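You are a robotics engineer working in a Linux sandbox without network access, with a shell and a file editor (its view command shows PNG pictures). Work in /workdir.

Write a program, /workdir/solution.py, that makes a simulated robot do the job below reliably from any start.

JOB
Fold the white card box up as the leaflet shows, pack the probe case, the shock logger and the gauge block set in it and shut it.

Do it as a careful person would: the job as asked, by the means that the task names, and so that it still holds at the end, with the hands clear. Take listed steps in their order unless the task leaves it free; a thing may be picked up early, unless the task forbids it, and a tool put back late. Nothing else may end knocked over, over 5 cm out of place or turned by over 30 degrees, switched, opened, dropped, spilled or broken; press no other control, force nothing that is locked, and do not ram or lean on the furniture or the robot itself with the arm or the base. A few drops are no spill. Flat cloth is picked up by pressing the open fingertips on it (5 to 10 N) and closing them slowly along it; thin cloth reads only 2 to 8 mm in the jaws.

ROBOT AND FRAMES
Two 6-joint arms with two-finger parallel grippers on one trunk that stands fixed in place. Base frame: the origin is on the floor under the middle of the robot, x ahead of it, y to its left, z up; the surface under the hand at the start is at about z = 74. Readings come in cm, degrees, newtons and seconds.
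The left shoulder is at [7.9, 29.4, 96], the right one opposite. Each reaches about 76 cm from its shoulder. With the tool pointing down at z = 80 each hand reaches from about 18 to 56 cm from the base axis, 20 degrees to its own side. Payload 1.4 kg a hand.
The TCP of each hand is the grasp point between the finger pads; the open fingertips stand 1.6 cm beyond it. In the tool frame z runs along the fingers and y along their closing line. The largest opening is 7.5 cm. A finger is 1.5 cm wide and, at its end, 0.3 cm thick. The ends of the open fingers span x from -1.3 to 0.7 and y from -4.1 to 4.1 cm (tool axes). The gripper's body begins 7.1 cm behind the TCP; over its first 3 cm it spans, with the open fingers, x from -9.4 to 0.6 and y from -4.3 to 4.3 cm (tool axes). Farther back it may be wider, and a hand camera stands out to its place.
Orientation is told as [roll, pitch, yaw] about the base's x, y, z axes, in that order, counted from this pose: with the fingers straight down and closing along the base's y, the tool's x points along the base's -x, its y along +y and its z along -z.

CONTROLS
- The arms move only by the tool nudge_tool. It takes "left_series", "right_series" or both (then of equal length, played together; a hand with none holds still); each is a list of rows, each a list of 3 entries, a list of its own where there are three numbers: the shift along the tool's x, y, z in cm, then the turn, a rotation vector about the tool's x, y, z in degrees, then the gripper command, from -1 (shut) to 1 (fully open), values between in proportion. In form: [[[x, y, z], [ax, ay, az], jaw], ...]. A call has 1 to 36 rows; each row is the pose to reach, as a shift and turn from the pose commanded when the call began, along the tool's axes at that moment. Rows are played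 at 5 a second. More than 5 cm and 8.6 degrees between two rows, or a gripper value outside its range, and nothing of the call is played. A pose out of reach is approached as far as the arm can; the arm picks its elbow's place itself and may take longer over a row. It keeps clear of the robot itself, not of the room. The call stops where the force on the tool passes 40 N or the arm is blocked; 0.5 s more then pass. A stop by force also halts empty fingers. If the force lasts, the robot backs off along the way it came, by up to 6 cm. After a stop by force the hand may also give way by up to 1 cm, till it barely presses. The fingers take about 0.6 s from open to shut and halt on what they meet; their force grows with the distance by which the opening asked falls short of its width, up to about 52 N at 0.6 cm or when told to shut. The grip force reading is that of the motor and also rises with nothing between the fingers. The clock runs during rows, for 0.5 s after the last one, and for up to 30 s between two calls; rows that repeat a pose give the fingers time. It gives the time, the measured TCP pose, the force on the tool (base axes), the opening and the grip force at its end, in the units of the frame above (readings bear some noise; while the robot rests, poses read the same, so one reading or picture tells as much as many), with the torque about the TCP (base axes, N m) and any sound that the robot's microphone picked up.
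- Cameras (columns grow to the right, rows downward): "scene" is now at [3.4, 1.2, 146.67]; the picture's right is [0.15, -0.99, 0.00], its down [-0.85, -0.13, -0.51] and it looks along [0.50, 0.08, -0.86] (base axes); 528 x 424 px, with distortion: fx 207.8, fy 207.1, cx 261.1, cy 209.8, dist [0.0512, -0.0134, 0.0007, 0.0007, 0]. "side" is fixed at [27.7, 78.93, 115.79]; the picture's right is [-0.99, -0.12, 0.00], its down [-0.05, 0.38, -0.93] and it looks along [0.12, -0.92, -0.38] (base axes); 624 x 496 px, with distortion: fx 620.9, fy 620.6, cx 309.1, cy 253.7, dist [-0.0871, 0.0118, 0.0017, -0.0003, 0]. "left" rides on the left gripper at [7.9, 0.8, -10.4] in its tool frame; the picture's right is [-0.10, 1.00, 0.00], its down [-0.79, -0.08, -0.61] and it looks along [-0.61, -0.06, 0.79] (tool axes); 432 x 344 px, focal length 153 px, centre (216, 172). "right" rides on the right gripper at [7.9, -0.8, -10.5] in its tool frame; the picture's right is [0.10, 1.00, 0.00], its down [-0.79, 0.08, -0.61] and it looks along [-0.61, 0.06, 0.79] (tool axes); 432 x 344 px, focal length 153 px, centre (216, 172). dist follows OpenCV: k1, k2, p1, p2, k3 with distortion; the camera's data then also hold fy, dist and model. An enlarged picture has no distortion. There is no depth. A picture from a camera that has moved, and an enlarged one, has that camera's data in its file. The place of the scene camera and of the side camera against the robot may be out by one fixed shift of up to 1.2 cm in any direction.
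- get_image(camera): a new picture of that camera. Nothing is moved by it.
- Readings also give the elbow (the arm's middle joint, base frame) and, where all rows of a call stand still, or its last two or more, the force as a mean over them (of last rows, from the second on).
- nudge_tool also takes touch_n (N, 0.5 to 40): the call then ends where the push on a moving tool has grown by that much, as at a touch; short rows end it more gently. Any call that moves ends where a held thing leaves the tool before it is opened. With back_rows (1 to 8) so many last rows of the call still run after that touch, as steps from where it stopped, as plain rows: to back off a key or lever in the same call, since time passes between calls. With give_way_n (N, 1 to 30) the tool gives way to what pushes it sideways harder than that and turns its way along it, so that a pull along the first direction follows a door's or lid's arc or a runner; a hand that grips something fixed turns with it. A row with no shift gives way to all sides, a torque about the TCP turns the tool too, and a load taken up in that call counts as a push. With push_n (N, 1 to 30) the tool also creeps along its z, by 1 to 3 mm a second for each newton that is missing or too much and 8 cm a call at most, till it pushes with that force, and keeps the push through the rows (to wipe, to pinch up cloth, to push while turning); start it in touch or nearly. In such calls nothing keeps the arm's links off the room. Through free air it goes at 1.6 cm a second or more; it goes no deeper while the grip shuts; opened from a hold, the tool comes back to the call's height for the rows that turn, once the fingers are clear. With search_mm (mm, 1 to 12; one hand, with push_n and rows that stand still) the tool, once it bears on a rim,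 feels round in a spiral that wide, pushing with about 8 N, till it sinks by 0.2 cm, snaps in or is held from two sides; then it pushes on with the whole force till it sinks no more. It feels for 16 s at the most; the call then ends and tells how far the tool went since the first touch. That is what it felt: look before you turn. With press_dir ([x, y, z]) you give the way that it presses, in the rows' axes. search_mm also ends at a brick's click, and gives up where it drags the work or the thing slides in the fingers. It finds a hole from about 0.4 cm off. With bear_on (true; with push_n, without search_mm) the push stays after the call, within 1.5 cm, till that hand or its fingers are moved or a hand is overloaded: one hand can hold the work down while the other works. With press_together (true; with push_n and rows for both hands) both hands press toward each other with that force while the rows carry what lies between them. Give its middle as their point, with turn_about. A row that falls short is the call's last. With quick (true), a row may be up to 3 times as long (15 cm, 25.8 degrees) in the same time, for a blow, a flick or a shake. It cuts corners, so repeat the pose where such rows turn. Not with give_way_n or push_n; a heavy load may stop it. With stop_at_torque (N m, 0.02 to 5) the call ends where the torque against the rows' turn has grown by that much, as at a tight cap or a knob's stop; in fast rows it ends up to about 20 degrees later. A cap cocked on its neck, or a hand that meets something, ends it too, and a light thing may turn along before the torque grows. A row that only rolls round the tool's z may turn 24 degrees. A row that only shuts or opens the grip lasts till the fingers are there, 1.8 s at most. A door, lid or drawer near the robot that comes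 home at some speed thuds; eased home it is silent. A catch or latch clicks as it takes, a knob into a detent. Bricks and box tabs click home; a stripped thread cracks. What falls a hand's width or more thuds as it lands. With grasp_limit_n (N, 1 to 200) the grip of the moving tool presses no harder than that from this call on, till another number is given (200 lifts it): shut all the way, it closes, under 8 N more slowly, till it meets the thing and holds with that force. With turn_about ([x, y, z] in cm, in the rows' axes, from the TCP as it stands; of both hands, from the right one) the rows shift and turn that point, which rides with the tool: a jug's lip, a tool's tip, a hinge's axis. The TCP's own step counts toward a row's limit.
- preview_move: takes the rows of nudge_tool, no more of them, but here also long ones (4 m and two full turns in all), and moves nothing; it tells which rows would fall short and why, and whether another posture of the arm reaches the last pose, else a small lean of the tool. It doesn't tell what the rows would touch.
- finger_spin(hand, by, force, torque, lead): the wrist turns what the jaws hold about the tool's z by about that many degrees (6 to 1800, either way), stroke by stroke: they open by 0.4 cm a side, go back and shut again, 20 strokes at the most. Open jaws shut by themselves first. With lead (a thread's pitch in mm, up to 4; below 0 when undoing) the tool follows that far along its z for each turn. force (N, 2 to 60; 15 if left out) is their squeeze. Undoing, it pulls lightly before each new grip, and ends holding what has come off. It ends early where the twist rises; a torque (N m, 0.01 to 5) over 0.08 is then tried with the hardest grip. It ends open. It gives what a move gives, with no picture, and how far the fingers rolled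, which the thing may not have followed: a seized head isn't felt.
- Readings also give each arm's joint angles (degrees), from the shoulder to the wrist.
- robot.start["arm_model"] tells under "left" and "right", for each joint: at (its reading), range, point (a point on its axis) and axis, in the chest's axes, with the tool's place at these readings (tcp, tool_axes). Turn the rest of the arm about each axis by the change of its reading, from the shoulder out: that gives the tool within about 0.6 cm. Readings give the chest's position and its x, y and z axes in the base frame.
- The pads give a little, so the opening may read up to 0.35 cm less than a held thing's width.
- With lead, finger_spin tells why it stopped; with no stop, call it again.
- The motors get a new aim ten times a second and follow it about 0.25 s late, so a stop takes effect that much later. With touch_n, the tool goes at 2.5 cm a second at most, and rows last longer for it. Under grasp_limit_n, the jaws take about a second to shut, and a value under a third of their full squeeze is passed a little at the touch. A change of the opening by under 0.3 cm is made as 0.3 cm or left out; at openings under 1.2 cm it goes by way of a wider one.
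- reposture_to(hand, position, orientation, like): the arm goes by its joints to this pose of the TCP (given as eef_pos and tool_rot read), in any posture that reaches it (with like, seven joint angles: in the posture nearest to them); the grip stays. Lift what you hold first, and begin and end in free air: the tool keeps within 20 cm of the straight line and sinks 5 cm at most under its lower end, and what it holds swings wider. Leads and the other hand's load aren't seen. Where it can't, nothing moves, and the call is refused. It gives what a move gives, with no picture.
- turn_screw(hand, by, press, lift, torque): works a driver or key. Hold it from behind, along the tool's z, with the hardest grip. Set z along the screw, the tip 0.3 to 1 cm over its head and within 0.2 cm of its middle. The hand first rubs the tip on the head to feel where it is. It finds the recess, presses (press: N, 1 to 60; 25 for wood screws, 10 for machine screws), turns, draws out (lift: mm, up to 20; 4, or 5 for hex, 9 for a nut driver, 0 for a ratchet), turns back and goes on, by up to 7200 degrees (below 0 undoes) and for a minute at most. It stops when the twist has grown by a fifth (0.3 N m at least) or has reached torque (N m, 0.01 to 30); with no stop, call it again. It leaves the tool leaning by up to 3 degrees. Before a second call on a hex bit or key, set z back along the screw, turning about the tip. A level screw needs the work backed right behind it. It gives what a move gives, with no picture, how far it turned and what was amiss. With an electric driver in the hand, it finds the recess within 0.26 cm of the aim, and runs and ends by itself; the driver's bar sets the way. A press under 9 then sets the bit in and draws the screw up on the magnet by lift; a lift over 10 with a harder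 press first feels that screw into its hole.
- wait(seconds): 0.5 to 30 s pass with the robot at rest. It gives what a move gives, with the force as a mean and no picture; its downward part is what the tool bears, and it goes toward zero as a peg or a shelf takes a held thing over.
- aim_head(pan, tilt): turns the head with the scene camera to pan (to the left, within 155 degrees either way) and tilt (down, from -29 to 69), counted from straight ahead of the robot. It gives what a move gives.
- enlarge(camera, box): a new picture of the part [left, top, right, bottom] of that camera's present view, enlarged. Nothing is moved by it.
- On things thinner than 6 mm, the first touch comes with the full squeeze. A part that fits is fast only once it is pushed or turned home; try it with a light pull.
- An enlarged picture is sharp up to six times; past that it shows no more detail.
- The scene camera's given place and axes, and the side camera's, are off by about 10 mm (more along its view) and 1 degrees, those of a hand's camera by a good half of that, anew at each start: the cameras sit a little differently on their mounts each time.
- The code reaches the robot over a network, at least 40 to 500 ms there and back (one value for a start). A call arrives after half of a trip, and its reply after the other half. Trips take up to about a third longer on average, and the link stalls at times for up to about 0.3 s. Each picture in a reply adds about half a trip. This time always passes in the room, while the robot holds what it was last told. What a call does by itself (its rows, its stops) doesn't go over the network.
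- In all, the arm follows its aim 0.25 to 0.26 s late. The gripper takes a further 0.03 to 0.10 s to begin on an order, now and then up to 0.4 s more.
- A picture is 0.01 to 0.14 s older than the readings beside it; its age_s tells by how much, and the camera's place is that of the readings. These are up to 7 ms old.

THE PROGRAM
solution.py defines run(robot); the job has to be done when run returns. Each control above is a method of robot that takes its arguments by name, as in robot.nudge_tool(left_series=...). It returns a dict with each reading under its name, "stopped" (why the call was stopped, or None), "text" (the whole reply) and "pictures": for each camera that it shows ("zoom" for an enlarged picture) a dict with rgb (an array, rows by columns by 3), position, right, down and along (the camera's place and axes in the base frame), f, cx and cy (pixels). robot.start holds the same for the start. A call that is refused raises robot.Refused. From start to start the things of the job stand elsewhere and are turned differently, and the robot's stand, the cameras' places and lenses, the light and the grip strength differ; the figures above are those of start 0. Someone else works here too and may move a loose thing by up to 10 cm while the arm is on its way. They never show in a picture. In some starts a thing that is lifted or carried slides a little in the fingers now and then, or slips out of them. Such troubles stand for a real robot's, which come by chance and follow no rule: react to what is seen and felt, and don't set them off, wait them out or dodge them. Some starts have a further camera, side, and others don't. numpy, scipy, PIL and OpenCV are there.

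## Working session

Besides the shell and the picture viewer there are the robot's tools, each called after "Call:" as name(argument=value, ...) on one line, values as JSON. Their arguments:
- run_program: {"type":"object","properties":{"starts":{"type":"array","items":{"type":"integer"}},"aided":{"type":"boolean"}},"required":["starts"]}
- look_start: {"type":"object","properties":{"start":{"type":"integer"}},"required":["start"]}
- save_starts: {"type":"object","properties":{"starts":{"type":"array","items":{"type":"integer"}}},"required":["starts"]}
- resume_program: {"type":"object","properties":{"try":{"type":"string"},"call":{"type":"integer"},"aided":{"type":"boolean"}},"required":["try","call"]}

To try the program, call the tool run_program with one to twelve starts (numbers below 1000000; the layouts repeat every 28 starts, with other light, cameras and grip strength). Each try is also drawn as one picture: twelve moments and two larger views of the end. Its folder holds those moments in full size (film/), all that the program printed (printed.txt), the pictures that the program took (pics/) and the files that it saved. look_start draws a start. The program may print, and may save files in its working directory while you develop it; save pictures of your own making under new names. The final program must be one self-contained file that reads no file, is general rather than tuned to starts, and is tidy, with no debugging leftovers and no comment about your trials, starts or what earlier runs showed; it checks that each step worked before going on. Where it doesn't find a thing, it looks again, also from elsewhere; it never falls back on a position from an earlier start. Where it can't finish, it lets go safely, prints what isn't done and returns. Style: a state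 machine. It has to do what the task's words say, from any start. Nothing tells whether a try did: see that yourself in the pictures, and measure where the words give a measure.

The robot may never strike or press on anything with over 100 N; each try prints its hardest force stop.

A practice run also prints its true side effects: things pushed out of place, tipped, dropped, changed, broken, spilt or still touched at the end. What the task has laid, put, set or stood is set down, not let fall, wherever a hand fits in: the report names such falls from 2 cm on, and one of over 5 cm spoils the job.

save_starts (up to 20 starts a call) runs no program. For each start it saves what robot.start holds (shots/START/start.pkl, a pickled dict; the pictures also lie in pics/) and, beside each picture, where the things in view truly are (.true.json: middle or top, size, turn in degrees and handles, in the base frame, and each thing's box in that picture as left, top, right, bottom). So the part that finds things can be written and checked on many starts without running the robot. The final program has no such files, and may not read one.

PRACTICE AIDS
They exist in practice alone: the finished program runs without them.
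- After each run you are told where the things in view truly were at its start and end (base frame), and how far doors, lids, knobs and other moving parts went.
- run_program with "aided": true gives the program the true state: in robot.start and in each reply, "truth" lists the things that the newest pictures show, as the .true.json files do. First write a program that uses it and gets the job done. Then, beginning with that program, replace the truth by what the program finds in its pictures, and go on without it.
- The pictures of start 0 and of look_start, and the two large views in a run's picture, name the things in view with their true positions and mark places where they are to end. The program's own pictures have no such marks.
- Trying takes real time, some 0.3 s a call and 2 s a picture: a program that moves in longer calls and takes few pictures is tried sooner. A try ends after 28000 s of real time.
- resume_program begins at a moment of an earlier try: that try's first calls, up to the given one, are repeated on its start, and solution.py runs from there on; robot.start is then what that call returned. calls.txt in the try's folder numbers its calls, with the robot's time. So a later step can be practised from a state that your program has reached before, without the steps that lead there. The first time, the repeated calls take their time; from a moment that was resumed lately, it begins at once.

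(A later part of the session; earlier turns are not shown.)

```bash
cd /workdir && cat src/f_lid.py src/h_job.py
```

```text
# ---------------------------------------------------------------- the lid

LID = ("back", "lid", "flap")
# Shapes in which these may come to rest after the back wall was raised, and after the lid was shut.
RAISED = ((43, 6), (25, 4), (8, 3))
SHUT = ((88, 93, 88), (88, 75, 95), (52, 52, 70), (44, 20, 70), (12, 3, 70))


def on_lid(rig, back, lid, radius, off=0.3):
    """A spot on the middle line of the lid's outer face, and the way that a push there goes."""
    pose = panel_poses({**rig.estimate.angles(), "back": back, "lid": lid})["lid"]
    return apply(pose, vec(LID_X - radius, 0, -off)), pose[:3, 2]


def at_flap(rig, back, lid, clear=0.0):
    flap = panel_poses({**rig.estimate.angles(), "back": back, "lid": lid})["flap"]
    return aim(apply(flap, vec(FLAP_X - 1.8 - clear, 3.0, CARD / 2)), flap[:3, 0], vec(0, 1, 0))


def lift_lid(rig):
    """Take the standing flap and lift the lid by it, far enough to get a finger under it afterwards."""
    rig.travel("right", at_flap(rig, 0, 0, 5), 4)
    rig.look("right")
    rig.doubt("back")
    rig.move("right", [(at_flap(rig, 0, 0), 4)] * 2 + [(at_flap(rig, 0, 0), 0)] * 3, 1.5, grasp_limit_n=20)
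    rig.move("right", [(at_flap(rig, *angles), 0, UP) for angles in ((8, 5), (18, 6), (28, 6), (38, 6))], 1.5)
    DBG("lid lifted")
    rig.wait(2)
    rig.move("right", [(at_flap(rig, 28, 4), 0), (at_flap(rig, 18, 0), 0)], 1.5)
    rig.move("right", [(at_flap(rig, 18, 0), 4)] * 3 + [(at_flap(rig, 18, 0, 6), 4)], 2.0, grasp_limit_n=200)
    rig.disturb(0.2, 0.7)
    rig.look("right", {"back": range(0, 46, 3)})


def behind(spot, lean):
    return leaning(spot + vec(0, 3, 0), 147, lean, 57)


def get_behind_lid(rig):
    """Bring the shut right fingers down beyond the lid's end, to where they can get under it."""
    spot = on_lid(rig, rig.angle("back"), rig.angle("lid"), 13)[0]
    low = vec(spot[0], 0, max(1.5, spot[2] - 3))
    rig.travel("right", behind(vec(low[0] - 5, 0, spot[2] + 9), 20), 0, spot[2] + 9)
    rig.move("right", [(behind(low + vec(-7, 0, 4.5), 55), 0)])
    rig.trim("right")
    rig.move("right", [(behind(low + vec(-5, 0, 1), 55), 0), (behind(low, 55), 0)], 1.5)


def raise_back(rig):
    """Push the lid up from behind until the back wall stands against its ears."""
    get_behind_lid(rig)
    rig.doubt("back", "lid")
    path = [(back, 6) for back in np.linspace(rig.angle("back") + 10, 92, 6)] + [(92, 18)]
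    rig.move("right", [(behind(spot, 55), 0, way) for spot, way in (on_lid(rig, *angles, 13) for angles in path)], 1.5)
    DBG("back up")
    rig.wait(8)
    rig.move("right", [(behind(on_lid(rig, back, 0, 13)[0], 55), 0) for back in (80, 65, 50, 38, 28)]
             + [(behind(vec(-33, 0, 11), 45), 0)], 2.0)


def shoehorn(lean, depth):
    """Stop at which the fingers straddle the front wall, the inner one lying on its top as a ramp."""
    opening = (1.1 + sind(lean)) / cosd(lean) + 0.3
    tip = vec(7.2, 5.25) - depth * vec(sind(lean), cosd(lean))
    return across_front(tip, lean, 20, vec(0, -opening / 2, 1.6), 0.5), opening


def watch_lid(rig, shapes):
    """Find out in which of these shapes the lid has come to rest."""
    rig.travel("left", across_front((10, 11), 30, 20, along=0.5), OPEN)
    rig.tell("left", LID, shapes)


def against_lid(rig, back, lid, force):
    """Stop at which the right fingers push on the lid's outer face."""
    spot, way = on_lid(rig, back, lid, 11)
    return behind(spot - vec(0, 1.5, 0), np.interp(lid, (0, 90), (55, 35))), 0, force * way


def push_lid(rig, path, step=0.7):
    rig.doubt(*LID)
    rig.move("right", [against_lid(rig, *point) for point in path], step)


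def lead_flap_in(rig):
    """Push the lid over with the right hand while a left finger leads its flap inside the front wall."""
    get_behind_lid(rig)
    rig.travel("left", raised(shoehorn(45, 1.0)[0], 3), 4.0)
    rig.look("left")
    rig.move("left", [(shoehorn(45, 1.0)[0], 4.0)] + [shoehorn(45, 1.0)] * 2, 1.0)
    push_lid(rig, ((55, 0, 1), (70, 4, 1), (90, 10, 1), (90, 30, 1), (90, 45, 1), (90, 55, 1), (90, 63, 1)), 1.5)
    DBG("ajar")
    rig.move("left", [shoehorn(lean, 1.0) for lean in (35, 25)], 1.0)
    push_lid(rig, ((90, 68, 2), (90, 73, 3), (90, 78, 3), (90, 81, 3)))
    DBG("flap in")
    rig.move("left", [(shoehorn(lean, depth)[0], 3.0) for lean, depth in ((25, 1), (35, 0.3), (40, -1), (45, -6))], 0.7)


def press_lid(rig, force):
    """Press the lid home, and go back the way that it would open."""
    push_lid(rig, ((90, 86, 3), (90, 90, 3), (90, 90, force)))
    DBG("lid down")
    rig.wait(2)
    push_lid(rig, ((90, 75, 0), (90, 50, 0), (80, 20, 0)), 2.0)
    rig.disturb(0.5, 2)


# ---------------------------------------------------------------- the goods

GRASP_HEIGHT = 0.75  # of the fingertips over the bottom of the goods
CARRY_HEIGHT = 8.7  # of the fingertips over the table, when crossing the front wall
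BERTHS = {"probe case": (-0.6, -5.6), "shock logger": (0.0, -0.5), "gauge block set": (0.0, 5.2)}


def over_goods(place, lean, tilt):
    """Pose that grasps goods at a place (x, y, azimuth), leaning along them and tilted across them."""
    turn = rot(heading(place[2]), tilt) @ rot(heading(place[2] + 90), lean)
    return aim(vec(place[0], place[1], TABLE + 0.4 + GRASP_HEIGHT), turn @ -UP, turn @ heading(place[2]))


def top_of(name, place):
    """Points all over the top of one of the goods."""
    length, width, height = GOODS[name]
    points = list(itertools.product(np.linspace(-0.5, 0.5, 11) * length, np.linspace(-0.5, 0.5, 7) * width, [height]))
    return apply(planar(place[0], place[1], TABLE + CARD, place[2]), points)


def choose_grasp(rig, name, place, obstacles):
    """The left arm's most upright grasp that is clear of everything: pose (box frame), opening and lean."""
    options = []
    for opening in GOODS[name][1] + vec(2.6, 1.4):
        hulls = [ConvexHull(hull).equations for hull in hand_hulls(opening) + WRIST_HULLS]
        for flip, lean, tilt in itertools.product((0, 180), (30, 38, 22), range(-35, 36, 5)):
            pose = over_goods(place + (0, 0, flip), lean, tilt)
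            points = np.vstack([hand_points(raised(pose, lift), opening) for lift in (0, 6)])
            local = apply(inverse(pose), obstacles)
            rooms = (stand_clearance(points).min(), tall_clearance(rig.plan, points).min() - 0.5,
                     min((local @ hull[:, :3].T + hull[:, 3]).max(axis=1).min() for hull in hulls) - 0.3)
            cost = (abs(tilt) + 0.3 * abs(lean - 30) + 4 * (sind(place[2] + flip) < -0.3) - 5 * opening
                    - 40 * np.minimum(rooms, 0).sum())
            options.append((cost, pose, opening, lean))
    ranked = sorted(options, key=lambda option: option[0])
    reached = (option[1:] for option in ranked if rig.reaches("left", [option[1], raised(option[1], 7)], 2))
    for pose, opening, lean in itertools.islice(reached, 20):
        if rig.allows({"left": rig.journey("left", pose, opening, 8)}):
            return inverse(rig.box()) @ pose, opening, lean
    raise Trouble("the %s lies out of reach" % name)


def spot_goods(rig, name):
    """Where the left hand's camera sees one of the goods, or None."""
    view = rig.picture("left")
    for piece, corners in zip(PIECES, slab_corners(rig.estimate.angles())):
        if piece.panel in FRONT:
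            view.hide(view.camera, apply(rig.box(), corners))
    return sight_goods(view, view.camera, name)


def pick(rig, name, place, obstacles):
    """Take one of the goods, which lay at about this place. Gives the lean of the hand along it."""
    for height in (7, 3, 3, 3):
        pose, opening, lean = choose_grasp(rig, name, place, obstacles)
        rig.travel("left", raised(pose, height), opening, 8)
        seen = spot_goods(rig, name)
        if seen is None:
            raise Trouble("the %s is not where it was" % name)
        moved, place = np.linalg.norm(seen[:2] - place[:2]), seen
        if height < 7 and moved < 1:
            break
    pose, opening, lean = choose_grasp(rig, name, place, obstacles)
    rig.travel("left", raised(pose, 2.5), opening, 8)
    rig.move("left", [(pose, opening)] * 2 + [(pose, 0)] * 3, 1.5, grasp_limit_n=40)
    if rig.arms["left"].opening < 1.4:
        raise Trouble("the %s is not in the grip" % name)
    return lean


def put(rig, name, lean):
    """Carry what the left hand holds low to the box, over its front wall, and set it down in its berth."""
    arm, held = rig.arms["left"], rig.arms["left"].opening
    pose = leaning(vec(*BERTHS[name], CARD + GRASP_HEIGHT), 0, lean, 0)
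    gate = FLOOR_X + GOODS[name][0] / 2 + 3

    def carry(goal, height):
        if not rig.play({"left": rig.journey("left", rig.box() @ goal, 0, height)}, carrying=True) or arm.opening < held - 0.7:
            raise Trouble("the %s slipped from the grip" % name)

    if rig.local("left")[0, 3] > gate + 4:
        carry(raised(rig.local("left"), 3), 0)
        carry(rigid(None, (gate, 0, 3.2)) @ pose, 4.2)
    carry(raised(rig.local("left"), CARRY_HEIGHT - apply(rig.local("left"), TIP)[2]), 0)
    over = raised(pose, CARRY_HEIGHT - CARD - GRASP_HEIGHT)
    carry(over, CARRY_HEIGHT)
    rig.trim("left")
    rig.glance("left")
    rig.move("left", [(over, 0), (pose, 0), (pose, 0, -2 * UP)], 1.0, carrying=True)
    DBG("put")
    kept = arm.opening > held - 0.7
    rig.let_go("left", held + 0.7)
    rig.disturb(0.4, 1.5)
    if not kept:
        raise Trouble("the %s slipped from the grip" % name)


def on_table(rig, name):
    """The place (x, y, azimuth) in the base frame of the berth of one of the goods."""
    return np.r_[apply(rig.box(), vec(*BERTHS[name], 0))[:2], azimuth_of(rig.box()[:, 0])]


def in_berth(rig, name, place, play):
    offset = apply(inverse(rig.box()), vec(*place[:2], 0))[:2] - BERTHS[name]
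    return np.all(np.abs(offset) < play * vec(1.8, 1.1)) and abs(sind(place[2] - azimuth_of(rig.box()[:, 0]))) < 0.25 * play


# ---------------------------------------------------------------- the job

FAULTS = (Trouble, ValueError, cv2.error)
# Angle, force and slant of the pushes that overbend a flap, and the seconds for which it is held there.
CRUSH = {"side": (((137, 8, 35), (140, 13, 30), (143, 17, 27), (148, 21, 25)), 7),
         "wing": (((140, 7, 35), (147, 11, 28)), 6)}


class Job:
    """The state machine. Each state does one step, checks it and gives the next state."""

    TRIES = 4

    def __init__(self, robot):
        self.rig = Rig(robot)
        self.holds = {}
        self.packed = []
        self.visits = []
        self.failures = 0  # earlier visits to the present state

    def run(self):
        state = self.find_blank
        while state:
            DBG(state.__name__, False)
            step, visit = state.__name__.replace("_", " "), (state.__name__, len(self.packed))
            self.failures = self.visits.count(visit)
            self.visits.append(visit)
            if self.failures >= self.TRIES:
                break
            try:
                state = state()
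            except FAULTS as trouble:
                DBG("TROUBLE %s" % trouble)
                print("Could not %s: %s." % (step, trouble))
                if not any(self.attempt(self.recover) for _ in range(3)):
                    break
        self.attempt(self.withdraw)
        print("Not done: %s, and all steps after it." % step if state else "The box is folded, packed and shut.")

    # -- helpers

    def release(self, *hands):
        for hand in hands:
            if self.holds.pop(hand, None) is not None:
                self.rig.let_go(hand, max(4.5, self.rig.arms[hand].opening))

    def free(self, hand):
        """Give one hand the whole box to itself."""
        self.release(*HANDS)
        self.rig.park(OTHER[hand])

    def hold(self, hand, pose, force):
        if self.holds.get(hand) != pose.tolist():
            self.free(hand)
            self.holds[hand] = pose.tolist()
            hold(self.rig, hand, pose, force)

    def place_for(self, step):
        for _ in range(3):
            goal = choose_place(self.rig, step)[0]
            if goal is None:
                return
            self.free("right")
            slide(self.rig, goal, standing_sides(self.rig))

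    def survey(self):
        """Find the box, the tray and the leaflet from above, then the box again with a hand's camera."""
        rig, plan = self.rig, Plan(self.rig.overview())
        shapes = [{**rig.estimate.angles(), **dict(zip(LID, shape))} for shape in ((), *SHUT * rig.doubts("lid"))]
        score, place, angles = max(((*plan.find(angles, BEST_PLACE[:2, 3]), angles) for angles in shapes),
                                   key=lambda found: found[0])
        DBG("survey %s %.2f" % (place, score), False)
        if score < 0.4:
            raise Trouble("the box is not in view")
        plan.chart(planar(place[0], place[1], TABLE, place[2]), angles)
        rig.plan, rig.estimate.mean[Estimate.BOX] = plan, place
        rig.disturb(1.8, 3)
        self.sight("left" if rig.doubts("back") or rig.angle("back") > 5 else "right")
        plan.offset = place[:2] - rig.estimate.mean[:2]

    def sight(self, hand):
        """Look down on the box with one hand, from further spots if need be, and check that hand's camera."""
        rig, arm = self.rig, self.rig.arms[hand]
        for x, height in ((0, 12), (-3, 16), (3, 10)):
            spot = vec(x + 10 * (hand == "left"), 0, height)
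            azimuth, distance = rig.bearing(hand, spot)
            rig.travel(hand, leaning(spot, azimuth, np.clip(3 * (distance - 40), 0, 45), azimuth), OPEN, spot[2])
            if not arm.calibrated:
                rig.calibrate(hand)
            if arm.calibrated and rig.glance(hand) > 0.55:
                return
        raise Trouble("the box is not where it was")

    def search(self, name):
        """Look for one of the goods with the left hand's camera, over the table and in the box."""
        rig = self.rig
        spots = [inverse(rig.box()) @ leaning(vec(x, y, TABLE + 16), 160, 15, 160) for x, y in ((38, 18), (50, 18), (28, 18))]
        for pose in spots + [leaning(vec(x, 0, 12), 0, 20, 0) for x in (14, 3)]:
            rig.travel("left", pose, OPEN, 12)
            place = spot_goods(rig, name)
            if place is not None:
                return place
        raise Trouble("the %s is not in view" % name)

    @staticmethod
    def attempt(action):
        try:
            action()
        except FAULTS as trouble:
            print("Could not %s: %s." % (action.__name__, trouble))
            return False
        return True

    def withdraw(self):
        """Take both hands off the work and out of the way."""
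        self.holds = {}
        for hand in HANDS:
            if apply(self.rig.local(hand), TIP)[2] < 8:
                self.rig.let_go(hand, min(OPEN, self.rig.arms[hand].opening + 2))
        self.rig.park(*HANDS)

    def recover(self):
        self.withdraw()
        self.survey()

    def raise_flap(self, name, least):
        """Fold a side or a wing up so that it stays at an angle."""
        flap = Straddle(self.rig, name)
        flap.fold(50)
        for _ in range(3):
            if flap.angle() >= least:
                return
            flap.overbend(*CRUSH[name[:-1]])
        if flap.angle() < least - 4:
            raise Trouble("the %s springs back" % name)

    def square_sides(self):
        """Pinch each side upright: one that leans outward lets the front wall run past it."""
        for side in ("side+", "side-"):
            self.free("right")
            slide(self.rig, self.rig.estimate.mean[Estimate.BOX], [side])
            if self.rig.angle(side) < 78:
                raise Trouble("the %s leans outward" % side)

    def grip(self):
        if self.holds.get("left") != "front wall":
            self.free("left")
            self.holds["left"] = "front wall"
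            grip_front(self.rig)

    def turn_in(self, hand, ear):
        for final in (155, 160, 165):
            fold_ear(self.rig, hand, ear, final)
            if self.rig.angle(ear) >= 84:
                return
        if self.rig.angle(ear) < 80:
            raise Trouble("the %s springs back" % ear)

    # -- states

    def find_blank(self):
        self.survey()
        self.free("left")
        self.sight("left")
        return self.fold_sides

    def fold_sides(self):
        for name in sorted(("side+", "side-"), key=lambda side: choose_place(self.rig, side)[1] + 2 * (side == "side-")):
            if self.rig.angle(name) < 83 or self.rig.doubts(name):
                self.place_for(name)
                self.hold("left", HOLD_SIDES, 14)
                self.raise_flap(name, 83)
        self.release("left")
        return self.fold_front_ears

    def fold_front_ears(self):
        for ear in ("front ear+", "front ear-"):
            if self.rig.angle(ear) < 84:
                self.place_for(ear)
                self.hold("right", HOLD_FRONT, 14)
                self.turn_in("left", ear)
        self.release("right")
        return self.start_inner_wall

    def start_inner_wall(self):
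        self.free("right")
        self.place_for("top")
        self.rig.doubt("top")
        Straddle(self.rig, "top").fold(19 + 3 * self.failures, 5.2)
        return self.raise_front_wall

    def raise_front_wall(self):
        if self.rig.doubts("front"):
            watch_front(self.rig, LIFTED)
        if self.rig.angle("front") < 35:
            self.place_for("front")
            self.square_sides()
            self.hold("right", HOLD_FRONT, 18)
            lift_front(self.rig)
        if self.rig.angle("front") < 10:
            return self.start_inner_wall
        return self.raise_front_wall if self.rig.angle("front") < 35 else self.roll_inner_wall

    def roll_inner_wall(self):
        rig = self.rig
        if rig.clicks < 2:
            if rig.doubts("front"):
                watch_front(rig, LIFTED[:1] + ROLLED)
            if self.failures:
                self.square_sides()
            self.hold("right", HOLD_FRONT, 18)
            locked = (regrip_front if rig.angle("inner") > 90 else roll_front)(rig) and seat_tabs(rig)
            rig.let_go("left", 4.0 if locked else OPEN)
            rig.disturb(0.3, 1)
        if rig.clicks < 2:
            watch_front(rig, ROLLED)
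            if rig.angle("inner") <= 90:
                raise Trouble("the inner wall does not stay down")
            self.free("left")
            press_top(rig)
        if rig.clicks < 2:
            raise Trouble("the tabs do not click")
        for name, angle in (("front", 89.5), ("top", 85), ("inner", 94), ("side+", 89), ("side-", 89),
                            ("front ear+", 89.5), ("front ear-", 89.5)):
            rig.estimate.expect(name, angle, 0.5)
        self.release("right")
        return self.fold_back_ears

    def fold_back_ears(self):
        for ear in ("back ear+", "back ear-"):
            if self.rig.angle(ear) < 84:
                self.place_for(ear)
                self.grip()
                self.turn_in("right", ear)
        self.release("left")
        return self.fold_wings_and_flap

    def fold_wings_and_flap(self):
        for name in ("wing+", "wing-"):
            if self.rig.angle(name) < 85:
                self.place_for(name)
                self.hold("left", HOLD_LID, 16)
                self.raise_flap(name, 85)
        self.place_for("flap")
        self.hold("left", HOLD_LID, 16)
        Straddle(self.rig, "flap").fold(50)
        return self.raise_back_wall

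    def raise_back_wall(self):
        rig = self.rig
        if rig.doubts("back"):
            watch_lid(rig, RAISED[::-1] + ((0, 0),))
        if rig.angle("back") < 15:
            self.place_for("lid")
        self.hold("left", HOLD_LID, 16)
        for _ in range(3):
            if rig.angle("back") + rig.angle("lid") < 5:
                lift_lid(rig)
        if rig.angle("back") + rig.angle("lid") < 5:
            raise Trouble("the lid stays flat")
        raise_back(rig)
        self.free("left")
        watch_lid(rig, RAISED)
        if rig.angle("back") < 30:
            raise Trouble("the back wall stays down")
        return self.pack

    def pack(self):
        rig, name = self.rig, next(name for name in BERTHS if name not in self.packed)
        if self.failures:
            self.place_for("lid")
        self.free("left")
        places = {**rig.plan.goods(), **{other: on_table(rig, other) for other in self.packed}}
        obstacles = [top_of(other, place) for other, place in places.items() if other != name]
        obstacles = np.vstack(obstacles + [apply(rig.box(), card_points(rig.estimate.angles()))])
        put(rig, name, pick(rig, name, places[name] if name in places else self.search(name), obstacles))
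        rig.look("left")
        place = spot_goods(rig, name)
        if place is None or not in_berth(rig, name, place, 1 + 0.5 * self.failures):
            raise Trouble("the %s is not in its place" % name)
        self.packed.append(name)
        return self.pack if len(self.packed) < len(BERTHS) else self.shut

    def shut(self):
        rig = self.rig
        if rig.doubts("lid"):
            watch_lid(rig, SHUT)
        if rig.angle("back") + rig.angle("lid") < 150:
            if self.failures:
                self.place_for("lid")
            lead_flap_in(rig)
        else:
            rig.travel("right", against_lid(rig, 90, 60, 0)[0], 0, 14)
        press_lid(rig, 4 + 2 * self.failures)
        rig.park("right")
        rig.wait(5)
        watch_lid(rig, SHUT)
        DBG("end")
        if rig.angle("back") + rig.angle("lid") < 174:
            raise Trouble("the lid stands open")
        return None


def run(robot):
    Job(robot).run()
```

```bash
cd /workdir && cat src/e_fold.py src/g_place.py
```

```text
# ---------------------------------------------------------------- flaps that lie flat

class Straddle:
    """The right hand across a crease: one fingertip pins the card, the other works on the flap."""

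    # Place along the crease, width of the flap, side of the camera, pitch, room inside the crease.
    FLAPS = {"side": (-2.5, 4.9, (-1, 0, 0), 0, 5.2), "wing": (-22, 4.07, (-1, 0, 0), 0, 5.2),
             "top": (1.5, 5.23, (0, 1, 0), 10, 3.8), "flap": (3, 4.05, (0, 1, 0), 0, 5.2)}
    PRESS = 18.0

    def __init__(self, rig, name):
        self.rig, self.name, self.arm = rig, name, rig.arms["right"]
        along, self.width, across, self.pitch, self.room = self.FLAPS[name.rstrip("+-")]
        self.out, self.across = vec(*PANELS[name][2], 0), vec(*across)
        self.origin = crease(name)[0] * (1, 1, 0) + along * np.abs(self.across)
        self.outer = np.sign(np.cross(-UP, self.across) @ self.out)

    def pose(self, inset, height, roll, opening):
        tip = self.origin - inset * self.out + (height + 0.2 * sind(max(roll, 0)) + 0.55 * sind(self.pitch)) * UP
        down = sind(roll) * self.out - cosd(roll) * UP
        return aim(tip, cosd(self.pitch) * down - sind(self.pitch) * self.across, self.across,
                   vec(0, -self.outer * opening / 2, 1.6))

    def extremes(self):
        return [("right", self.pose(OPEN - self.width - 0.7, CARD, -2.3, OPEN), OPEN),
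                ("right", self.pose(3.0, CARD, 34, 5.0), 5.0)]

    def pinned(self, inset, roll, opening, jaw, share=0.0):
        """A stop that presses the inner tip down; `share` of the load goes to the outer one."""
        point = vec(0, self.outer * opening * (share - 0.5), 1.6)
        return self.pose(inset, CARD, roll, opening), jaw, -self.PRESS * UP, point

    def inset(self):
        tip = vec(0, -self.outer * self.arm.opening / 2, 1.6)
        return (self.origin - apply(self.rig.local("right"), tip)) @ self.out

    def angle(self):
        """How steeply the flap stands, from its crease to its edge."""
        poses = panel_poses(self.rig.estimate.angles())
        last = "inner" if self.name == "top" else self.name
        edge = apply(inverse(poses[PANELS[self.name][0]]) @ poses[last],
                     self.origin + self.width * self.out + CARD / 2 * UP) - self.origin
        return max(np.degrees(np.arctan2(edge[2] - CARD / 2, edge @ self.out)), 0.0)

    def hover(self, least=0):
        """Look at the flap; if it was worked on, it may stand at any angle from `least` on.

        A steep flap shows its angle from above, the low top crease only to a slanting look."""
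        inset, roll, most = (8.0, 35, 45) if self.name == "top" else (self.room, 0, 115)
        self.rig.travel("right", self.pose(inset, 7.5, roll, OPEN), OPEN, 7.5)
        self.rig.look("right", self.rig.doubts(self.name) and {self.name: np.arange(least, most, 3.0)})

    def stroke(self, least):
        """Straddle the flap, squeeze it down to the opening `least` and roll about the inner tip, once."""
        rig, angle = self.rig, self.angle()
        flat = angle < 4
        reach = self.width * cosd(angle)
        inset = min(4.4, self.room, OPEN - reach - (0.7 if flat else 1.1))
        start = -2.3 if angle < 20 else 0.0
        end, squeeze = (25.0, 18.0) if flat else (38.0, 11.0)
        above = self.pose(inset, 0.8 + self.width * sind(angle), start, OPEN)
        rig.move("right", [(self.pose(inset, 7.5, start, OPEN), OPEN), (above, OPEN)], 2.0)
        rig.trim("right")
        rig.look("right")
        rig.doubt(self.name)
        down = self.pinned(inset, start, OPEN, OPEN, 0.25 * flat)
        rig.move("right", [(self.pose(inset, CARD, start, OPEN), OPEN), down], 0.8)
        inset = self.inset()
        span = inset + reach
        first = least and least + 0.7
        stops = [(down[0], first, *down[2:]), self.pinned(inset, start, first or span, first, 0.25 * flat)]
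        for roll in np.linspace(start, end, int((end - start) / 7.5) + 2)[1:]:
            jaw = np.interp(roll, (start, end), (first, least))
            stops.append(self.pinned(inset, roll, jaw or span - 1.5 * (roll / 38) ** 2, jaw))
        whole = rig.move("right", stops + stops[-1:], 3.0, grasp_limit_n=squeeze)
        if whole and not least and angle > 18 and self.arm.opening > 1:
            inset = self.inset()
            rig.move("right", [self.pinned(inset, end, opening, 0) for opening in (3.5, 2.5) + (1.5,) * 5],
                     3.0, grasp_limit_n=30)
        inset, opening = self.inset(), self.arm.opening
        rig.move("right", [(self.pose(inset, 0.6, end, opening), opening)] * 2
                 + [(self.pose(inset, 0.9, end, OPEN), OPEN)] * 3
                 + [(self.pose(inset + 1.5, 5.0, end * 0.7, OPEN), OPEN)], 3.0)
        rig.disturb(0.7, 2.0)

    def fold(self, goal, least=0.0):
        """Stroke after stroke, until the flap stays at an angle."""
        self.hover()
        for _ in range(10):
            if self.angle() >= goal:
                return
            first = self.angle()
            self.stroke(least)
            self.hover(max(0, first - 9))
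        raise Trouble("the %s does not rise" % self.name)

    def overbend(self, crush, dwell):
        """Push a steep flap over and hold it hard there, so that it springs back to upright only."""
        rig, radius, first = self.rig, self.width - 1.0, self.angle()

        def pushing(angle, force=0.0, slant=0.0, off=0.0):
            roll = np.interp(angle, (80, 125), (0, 6))
            reach, height = (radius * vec(cosd(angle), sind(angle)) + (off + CARD / 2) * vec(sind(angle), -cosd(angle))
                             - OPEN * vec(cosd(roll), sind(roll)))
            return (self.pose(-reach, height + CARD / 2 - 0.2 * sind(roll), roll, OPEN), OPEN,
                    -force * (cosd(slant) * UP + sind(slant) * self.out), vec(0, self.outer * OPEN / 2, 1.6))

        start = pushing(first, off=1.2)[0]
        rig.travel("right", raised(start, 2), OPEN, 7.5)
        rig.look("right")
        rig.doubt(self.name)
        for ear in riders(self.name)[1:]:
            rig.estimate.expect(ear, -20, 9)
        rig.move("right", [(start, OPEN)] + [pushing(angle, 3 * (angle - first) / (135 - first), 180 - angle)
                                             for angle in np.linspace(first, 135, 6)], 0.7)
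        for stop in crush:
            rig.move("right", [pushing(*stop)] * 2, 0.6)
        DBG("crushed")
        rig.wait(dwell)
        rig.move("right", [pushing(angle) for angle in (135, 120, 100, 80)] + [(raised(pushing(70)[0], 4), OPEN)], 1.0)
        rig.disturb(0.3, 1.0)
        self.hover(57)


# ---------------------------------------------------------------- holding the work

def on_card(x, azimuth, lean):
    return leaning(vec(x, 0, CARD), azimuth, lean, azimuth)


def hold(rig, hand, pose, force):
    """Press both fingertips on the card."""
    rig.travel(hand, raised(pose, 7), 6.0)
    rig.look(hand)
    rig.travel(hand, raised(pose, 1.5), 6.0, 0)
    rig.look(hand)
    rig.move(hand, [(pose, 6.0), (pose, 6.0, -force * UP)], 0.8)
    if apply(rig.local(hand), TIP)[2] > 1.6:
        raise Trouble("the %s hand did not get down on the card" % hand)


def across_front(spot, lean, pitch, point=TIP, along=2.5):
    """Tool pose that closes across the front wall, with `point` at a spot (x, z) of its section."""
    turn = rot((0, 1, 0), lean) @ rot((-1, 0, 0), pitch)
    return aim(vec(spot[0], along, spot[1]), turn @ -UP, turn @ vec(0, 1, 0), point)


def on_front(height):
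    return across_front((7.8, height), 0, 25, along=0)


def holds_wall(rig):
    """Whether the left fingers are as far apart as the doubled wall is thick."""
    return 0.5 < rig.arms["left"].opening < 1.3


def grip_front(rig):
    """Take the finished front wall between the left fingers."""
    rig.travel("left", on_front(7), 4.5)
    rig.look("left")
    rig.move("left", [(on_front(2), 4.5)] * 2 + [(on_front(2), 0)] * 3 + [(on_front(2), 0, -6 * UP)], 1.5)
    rig.disturb(0.4, 2)
    if not holds_wall(rig):
        raise Trouble("the front wall is not in the grip")


# ---------------------------------------------------------------- ears

# For each ear: its angle, the camera's azimuth and the tool's lean (slopes in x and y).
EAR_ATTITUDES = {
    "front ear+": ((0, -2, 0.58, 0.22), (35, -35, 0.6, 0.0), (85, 5, 0.95, 0.05), (115, 20, 0.8, 0.0),
                   (155, 25, 0.45, -0.15)),
    "front ear-": ((0, 8, 0.85, 0.0), (40, 45, 0.8, 0.35), (90, 0, 0.95, 0.1), (115, -20, 0.85, 0.2),
                   (155, -25, 0.55, 0.35)),
    "back ear+": ((0, 15, -0.05, 0.25), (45, 45, -0.2, 0.2), (90, 88, -0.3, 0.0), (120, 80, -0.3, -0.12),
                  (155, 70, -0.25, -0.15)),
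    "back ear-": ((-25, 175, -0.25, 0.0), (0, 170, -0.3, -0.15), (45, 135, -0.4, 0.05), (90, 90, -0.3, 0.2),
                  (120, 60, -0.2, 0.25), (155, 30, -0.1, 0.28)),
}


def blade_contact(turn, direction, dip):
    """The point of the shut fingers, from their tip, that leads in a direction, up to a height above it."""
    t = np.linspace(0, 4, 17)
    edges = [np.c_[x, s * y, -t] for x, y in ((0.6 + 0 * t, 0.27 + 0.155 * t), (-0.55 - 0.93 * t, 0.3 + 0 * t))
             for s in (1, -1)]
    points = np.vstack(edges) @ turn.T
    points = points[points[:, 2] <= dip]
    lead = points @ direction
    weights = np.exp((lead - lead.max()) / 0.15)
    middle = weights @ points / weights.sum()
    return middle + direction * (lead.max() - middle @ direction)


def at_ear(rig, name, angle, clearance=0.0):
    """Pose of the shut fingers low against the outer face of an ear that stands at an angle."""
    end, side = np.sign(PANELS[name][1][0]), 1 if name.endswith("+") else -1
    ear = panel_poses({**rig.estimate.angles(), name: angle})[name]
    rows = np.array(EAR_ATTITUDES[name], float)
    camera, *lean = (np.interp(angle, rows[:, 0], column) for column in rows.T[1:])
    attitude = aim(np.zeros(3), -vec(*lean, 1), heading(camera))
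    spot = apply(ear, vec(end * (EAR_X + 4.5), side * (FLOOR_Y + 1.15), -clearance))
    return rigid(None, spot - blade_contact(attitude[:3, :3], ear[:3, 2], 1.2) * (1, 1, 0)) @ attitude


def fold_ear(rig, hand, name, final):
    """Sweep an ear of a standing side inward, and let it set well past square."""
    def pose(angle, clearance=0.0):
        return at_ear(rig, name, angle, clearance)

    unknown = {name: range(-39, 112, 3)}
    if name.startswith("front"):
        unknown[PANELS[name][0]] = range(70, 95, 6)
    rig.travel(hand, raised(pose(rig.angle(name), 1.2), 6), 0, 8)
    rig.look(hand, rig.doubts(name) and unknown)
    rig.doubt(name)
    first = rig.angle(name)
    sweep = [(pose(angle), 0) for angle in np.arange(final, first, -12)[::-1]]
    rig.move(hand, [(raised(pose(first, 1.2), 4), 0), (pose(first, 1.2), 0)] + sweep + [(pose(final, -0.4), 0)], 1.2)
    DBG(name)
    rig.wait(12)
    rig.move(hand, [(pose(angle), 0) for angle in (125, 105, 90, 78)] + [(raised(pose(75), 7), 0)], 1.5)
    rig.disturb(0.3, 1)
    rig.look(hand, unknown)


# ---------------------------------------------------------------- the front wall

FRONT = ("front", "top", "inner")
# Shapes in which these may come to rest after the lift, and after the roll.
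LIFTED = ((50, 41, 4), (20, 26, 3), (1, 14, 2))
ROLLED = ((50, 57, 34), (58, 54, 3), (50, 53, 65), (84, 62, 75), (90, 72, 105))
# Angles of the front wall, its top and the inner wall, and the push on that.
LIFT = ((25, 8, 45, 2), (45, 10, 48, 2), (65, 12, 50, 2), (85, 14, 52, 2.5), (94, 20, 58, 3.5), (94, 28, 64, 4))
# The same angles, the push's lever, the tool's lean, the play behind the front wall, the push and the backing force.
ROLL = ((75, 35, 12, 3.0, 45, 1, 0, 0), (90, 42, 14, 3.0, 45, 1, 2, 0), (91, 58, 26, 3.2, 43, 0.6, 3, 0),
        (91, 68, 32, 3.5, 39, 0.2, 4, 1), (90, 75, 40, 3.7, 33, 0, 4, 2), (90, 80, 50, 3.7, 27, 0, 4, 4),
        (90, 83, 62, 3.7, 20, 0, 4, 5), (90, 85, 75, 3.7, 11, 0, 4, 6))


def on_inner(rig, front, top, inner, radius, off=0.0):
    """Place (x, z) on the inner wall's outer face, and the way that a push there goes."""
    pose = panel_poses({**rig.estimate.angles(), "front": front, "top": top, "inner": inner})["inner"]
    return apply(pose, vec(INNER_X + radius, 0, -off))[[0, 2]], pose[:3, 2]


def watch_front(rig, shapes):
    """Find out in which of these shapes (angles of front wall, top and inner wall) the front has come to rest."""
    rig.travel("left", across_front((12.5, 11.5), 10, 20), OPEN, 0)
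    rig.tell("left", FRONT, shapes)


def lift_front(rig):
    """Push the front wall up by its raised inner wall, and bend that level."""
    def stop(spot, push=np.zeros(3)):
        return across_front(spot, 45, 20), 0, push

    rig.travel("left", stop((20.5, 8))[0], 0)
    rig.look("left")
    rig.doubt(*FRONT)
    rig.move("left", [stop((20, 3.5))])
    rig.trim("left")
    rig.move("left", [stop((19, 1.3)), stop((16.8, 1.3), vec(-1, 0, 0.7)), stop((15.4, 2.6), vec(-1.5, 0, 1))], 0.8)
    for *angles, force in LIFT:
        spot, way = on_inner(rig, *angles, 3.2, 0.25)
        rig.move("left", [stop(spot, force * way)], 0.8)
    DBG("lifted")
    rig.wait(2)
    rig.move("left", [stop((6.5, 8)), stop((10, 9.5))], 1.5)
    rig.disturb(0.2, 0.7)
    watch_front(rig, LIFTED)


def roll_front(rig):
    """Roll the inner wall over the ears with one fingertip, backed by the other, and squeeze the two flat."""
    def rolling(front, top, inner, lever, lean, off, press, backing):
        spot, way = on_inner(rig, front, top, inner, lever)
        outward = vec(sind(front), -cosd(front))
        depth = (vec(FLOOR_X, CARD / 2) - spot) @ outward + CARD / 2 + off
        opening = max(depth / (vec(cosd(lean), -sind(lean)) @ outward), 0.8)
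        tip = vec(0, -opening / 2, 1.6)
        return across_front(spot, lean, 20, tip), opening, press * way - vec(backing, 0, 0), tip

    def low(lean, opening, down):
        return across_front((7.8 - 0.15 * opening, 1.6), lean, 20), opening, vec(-3, 0, -down)

    spot = on_inner(rig, *map(rig.angle, FRONT), 2.6)[0]
    start = across_front(spot, 45, 20, vec(0, -2, 1.6))
    rig.travel("left", rigid(None, (3, 0, 2)) @ start, 4.0, 0)
    rig.doubt(*FRONT)
    rig.move("left", [(rigid(None, (2, 0, 0)) @ start, 4.0), (start, 4.0)], 0.8)
    for step in ROLL:
        rig.move("left", [rolling(*step)] * 2, 0.6)
        DBG("roll %d" % (step[1] + step[2]))
    for down in (2, 7, 7):
        rig.move("left", [low(3, 2.7, down)] * 4 + [low(0, 1.3, 0)] * 4 + [low(0, 0, 0)] * 5, 0.8)
        DBG("squeezed")
        if rig.arms["left"].opening > 1.25:
            rig.move("left", [low(lean, 0, 0) for lean in (-5, 10, -5, 10, 0) for _ in range(3)], 0.8)
            DBG("rocked hard")
        if rig.arms["left"].opening < 1.25:
            break
    return holds_wall(rig)


def seat_tabs(rig):
    """From the squeeze: keep the inner wall against the ears with one pad, and draw it down until its tabs click."""
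    held, shut = rig.local("left"), rig.arms["left"].opening
    loose = rigid(None, (0.5, 0, 0)) @ held
    for outward in (5, 8, 3):
        rig.move("left", [(held, 0, vec(outward, 0, 0))] * 3 + [(loose, shut + 1, vec(outward, 0, 0))] * 4, 0.8)
        DBG("loose")
        rig.move("left", [(loose, shut + 1, vec(outward, 0, -down)) for down in (4, 8, 12) for _ in range(3)], 0.8)
        DBG("drawn")
        if rig.clicks >= 2:
            return True
        rig.move("left", [(loose, shut + 1)] * 2 + [(held, 0)] * 5, 0.8)
    return False


def regrip_front(rig):
    """Squeeze a doubled wall that has stayed down without its tabs being home. True if it lies flat."""
    low = across_front((7.8, 1.8), 0, 20)
    rig.travel("left", raised(low, 5.5), 4, 8)
    rig.look("left")
    rig.doubt(*FRONT)
    rig.move("left", [(low, 4)] * 2 + [(low, 0)] * 5, 1.5)
    return holds_wall(rig)


def press_top(rig):
    """Press the top of the doubled wall down with both fingertips, to bring its tabs home."""
    top = leaning(vec(7.6, 0, 5.4), 0, 5, 0)
    rig.travel("left", raised(top, 2), 3.0, 8)
    rig.look("left")
    rig.move("left", [(top, 3.0, -force * UP) for force in (0, 4, 8, 12, 16, 20) for _ in range(3)], 0.6)
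    DBG("pressed")
    rig.let_go("left")


# ---------------------------------------------------------------- where the blank has to lie

HOLD_SIDES = on_card(16, 20, 25)
HOLD_FRONT = on_card(-5.5, 180, 37)
HOLD_LID = on_card(2, 0, 33)
BEST_PLACE = planar(40, -11.5, TABLE, 90)


def hand_points(pose, opening):
    return apply(pose, np.vstack(hand_hulls(opening) + WRIST_HULLS))


def stand_clearance(points):
    """How far points (base frame) are from the room that the robot keeps round its own stand."""
    return np.maximum(points[..., 0] - 20, points[..., 2] - 92)


def tall_clearance(plan, points):
    """How far points (base frame) are from things other than the tray, which lean away as seen from the head."""
    return plan.clearance("tall", points) + 0.45 * (points[..., 2] - TABLE)


def demands(rig, step):
    """The far-flung (hand, pose, opening) of a step, and how much the left and the right arm's posture matter."""
    if step in ("side+", "side-"):
        return Straddle(rig, step).extremes() + [("left", HOLD_SIDES, 6)], (0.3, 0.5)
    if step in EAR_ATTITUDES:
        hand = "left" if step.startswith("front") else "right"
        poses = [(hand, at_ear(rig, step, angle, 1), 0) for angle in (-20, 40, 90, 150)]
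        if hand == "left":
            return poses + [("right", HOLD_FRONT, 6)], (0.7, 0.2)
        return poses + [("left", on_front(2), 1)], (0.4, 0.5)
    if step == "top":
        return Straddle(rig, step).extremes(), (0.2, 0.4)
    if step == "front":
        spots = (((19, 1.3), 45), ((4.5, 5), 45), ((7.8, 1.2), -8))
        return [("left", across_front(spot, lean, 20), 4) for spot, lean in spots] + [("right", HOLD_FRONT, 6)], (1.2, 0.2)
    if step in ("wing+", "wing-", "flap"):
        return Straddle(rig, step).extremes() + [("left", HOLD_LID, 6)], (0.4, 0.6)
    poses = [("right", behind(vec(*spot), lean), 0) for *spot, lean in ((-33, 0, 2.5, 55), (-6, 0, 18, 55), (2, 0, 6, 35))]
    poses += [("left", leaning(vec(0, y, 7), 0, 30, 0), 5) for y in (-5, 5)]
    return poses + [("left", HOLD_LID, 6), ("left", shoehorn(25, 1)[0], 2)], (0.7, 0.5)


def card_points(angles):
    names, points, _ = edge_samples(1.5)
    poses = panel_poses(angles)
    return np.array([apply(poses[name], point) for name, point in zip(names, points)])


def crowding(rig, places, card, hands, margin):
    """For each place (x, y, yaw): by how much the card and the hands would come too near to anything."""
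    def placed(points):
        c, s = cosd(places[:, 2:]), sind(places[:, 2:])
        x, y, z = points.T
        return np.stack(np.broadcast_arrays(places[:, :1] + c * x - s * y, places[:, 1:2] + s * x + c * y, z + TABLE), -1)

    plan, both = rig.plan, np.vstack([card, hands])
    floor = np.c_[rectangle(-FLOOR_X, FLOOR_X, -FLOOR_Y, FLOOR_Y), np.zeros(4)]
    rooms = [plan.clearance("tray", placed(both[both[:, 2] < 1.6])) - 0.3,
             tall_clearance(plan, placed(both)) - 0.5,
             plan.clearance("edge", placed(floor)) - 0.5,
             placed(card)[..., 0] - 12]
    if len(hands):
        rooms.append(stand_clearance(placed(hands)))
    return sum(np.maximum(margin - room.min(axis=1), 0) for room in rooms)


def standing_sides(rig):
    return [name for name in ("side+", "side-") if rig.angle(name) > 68 and not rig.doubts(name)]


def choose_place(rig, step):
    """A better place (x, y, yaw) for the blank during a step, or None if it lies well enough; and its cost."""
    poses, weights = demands(rig, step)
    card = card_points(rig.estimate.angles())
    hands = np.vstack([hand_points(pose, opening) for _, pose, opening in poses])
    here = rig.estimate.mean[Estimate.BOX]
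    yaws, care, toll = (np.arange(66, 109., 3), 1.0, 0.0) if standing_sides(rig) else (here[2:], 0.5, 0.3)

    def costs(places, margin):
        total = 5 * crowding(rig, places, card, hands, margin) + toll * np.linalg.norm(places[:, :2] - here[:2], axis=1)
        for hand, weight in zip(HANDS, weights):
            base = rig.arms[hand].chain.points[0]
            x, y = (base[:2] - places[:, :2]).T
            c, s = cosd(places[:, 2]), sind(places[:, 2])
            best = apply(inverse(BEST_PLACE), base)
            total += care * weight * np.hypot(c * x + s * y - best[0], c * y - s * x - best[1])
        return total

    def reachable(x, y, yaw):
        return all(rig.reaches(hand, [planar(x, y, TABLE, yaw) @ pose], 2) for hand, pose, _ in poses)

    grid = np.stack(np.meshgrid(np.arange(30, 48.), np.arange(-26, -5.), yaws), -1).reshape(-1, 3)
    goal = next((place for place in grid[np.argsort(costs(grid, 0.8))[:150]] if reachable(*place)), None)
    now, then = costs(np.array([here, here if goal is None else goal]), 0.0)
    now += 0 if reachable(*here) else 100
    DBG("place %s: %s %.1f -> %s %.1f" % (step, here.round(1), now, goal, then), False)
    return (None, now) if goal is None or now < then + 3 else (goal, then + 3)


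def detour(rig, start, goal):
    """Places along a way from one place to another that keeps clear of the tray and the leaflet."""
    card, shares = card_points(rig.estimate.angles()), np.linspace(0, 1, 9)[1:, None]
    ways = [start + shares * (goal - start) + np.sin(np.pi * shares) * vec(x, y, 0)
            for x in range(-6, 7, 2) for y in range(-6, 7, 2)]
    return min(ways, key=lambda way: crowding(rig, way, card, np.zeros((0, 3)), 0.5).sum()
               + 0.15 * np.linalg.norm(way[3, :2] - (start + goal)[:2] / 2))


def handle(rig, places, sides):
    """A pose that the right hand can keep through some places, and the side that it is on; else on the flat card."""
    options = [(leaning(vec(*PANELS[side][1], 2.6), 180, lean, 180), side) for side in sides for lean in (0, 15, 30)]
    options = options or [(on_card(x, rig.bearing("right", vec(x, 0, 0))[0] + turn, lean), None)
                          for x in (-1, -21) for turn in (0, 40, -40, 80, -80) for lean in (15, 33)]

    def lack(option):
        taken = [place @ raised(option[0], lift) for place in places for lift in (6, 0)]
        points = np.vstack([hand_points(each, 4.5) for each in taken])
        room = min(stand_clearance(points).min(), tall_clearance(rig.plan, points).min())
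        return max(-room, 0) + 100 * (not rig.reaches("right", taken, 1))

    return min(options, key=lack)


def slide(rig, goal, sides):
    """Slide the blank to a place (x, y, yaw): held by one of these sides, or else under the fingertips."""
    start = rig.estimate.mean[Estimate.BOX]
    way = [planar(x, y, TABLE, yaw) for x, y, yaw in (start, *detour(rig, start, goal))]
    pose, side = handle(rig, way[::4], sides)
    opening, press, lift = (0, 0, 0.3) if side else (4.5, 10, 0)
    rig.travel("right", raised(pose, 6), 4.5)
    rig.look("right")
    if gap(rig.box(), way[0])[0] > 3:
        return
    rig.move("right", [(raised(pose, 1), 4.5), (pose, 4.5)] + [(pose, opening, -press * UP)] * 4, 1.2)
    held, back = rig.local("right"), inverse(rig.box())
    poses = [back @ place @ raised(pose, lift) for place in way]
    rig.move("right", [(b, opening, press * (0.6 * unit((b - a)[:3, 3] + 1e-3) - UP)) for a, b in zip(poses, poses[1:])], 1.0)
    moved = rig.tool("right") @ inverse(held)
    rig.let_go("right", 4.5, 6)
    rig.estimate.mean[Estimate.BOX] = moved[0, 3], moved[1, 3], azimuth_of(moved[:3, 0])
    rig.disturb(0.5 + 0.05 * np.linalg.norm((goal - start)[:2]), 2 + 0.1 * abs(goal[2] - start[2]))
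    rig.look("right", side and rig.angle(side) < 84 and {side: range(70, 99, 2)})
```

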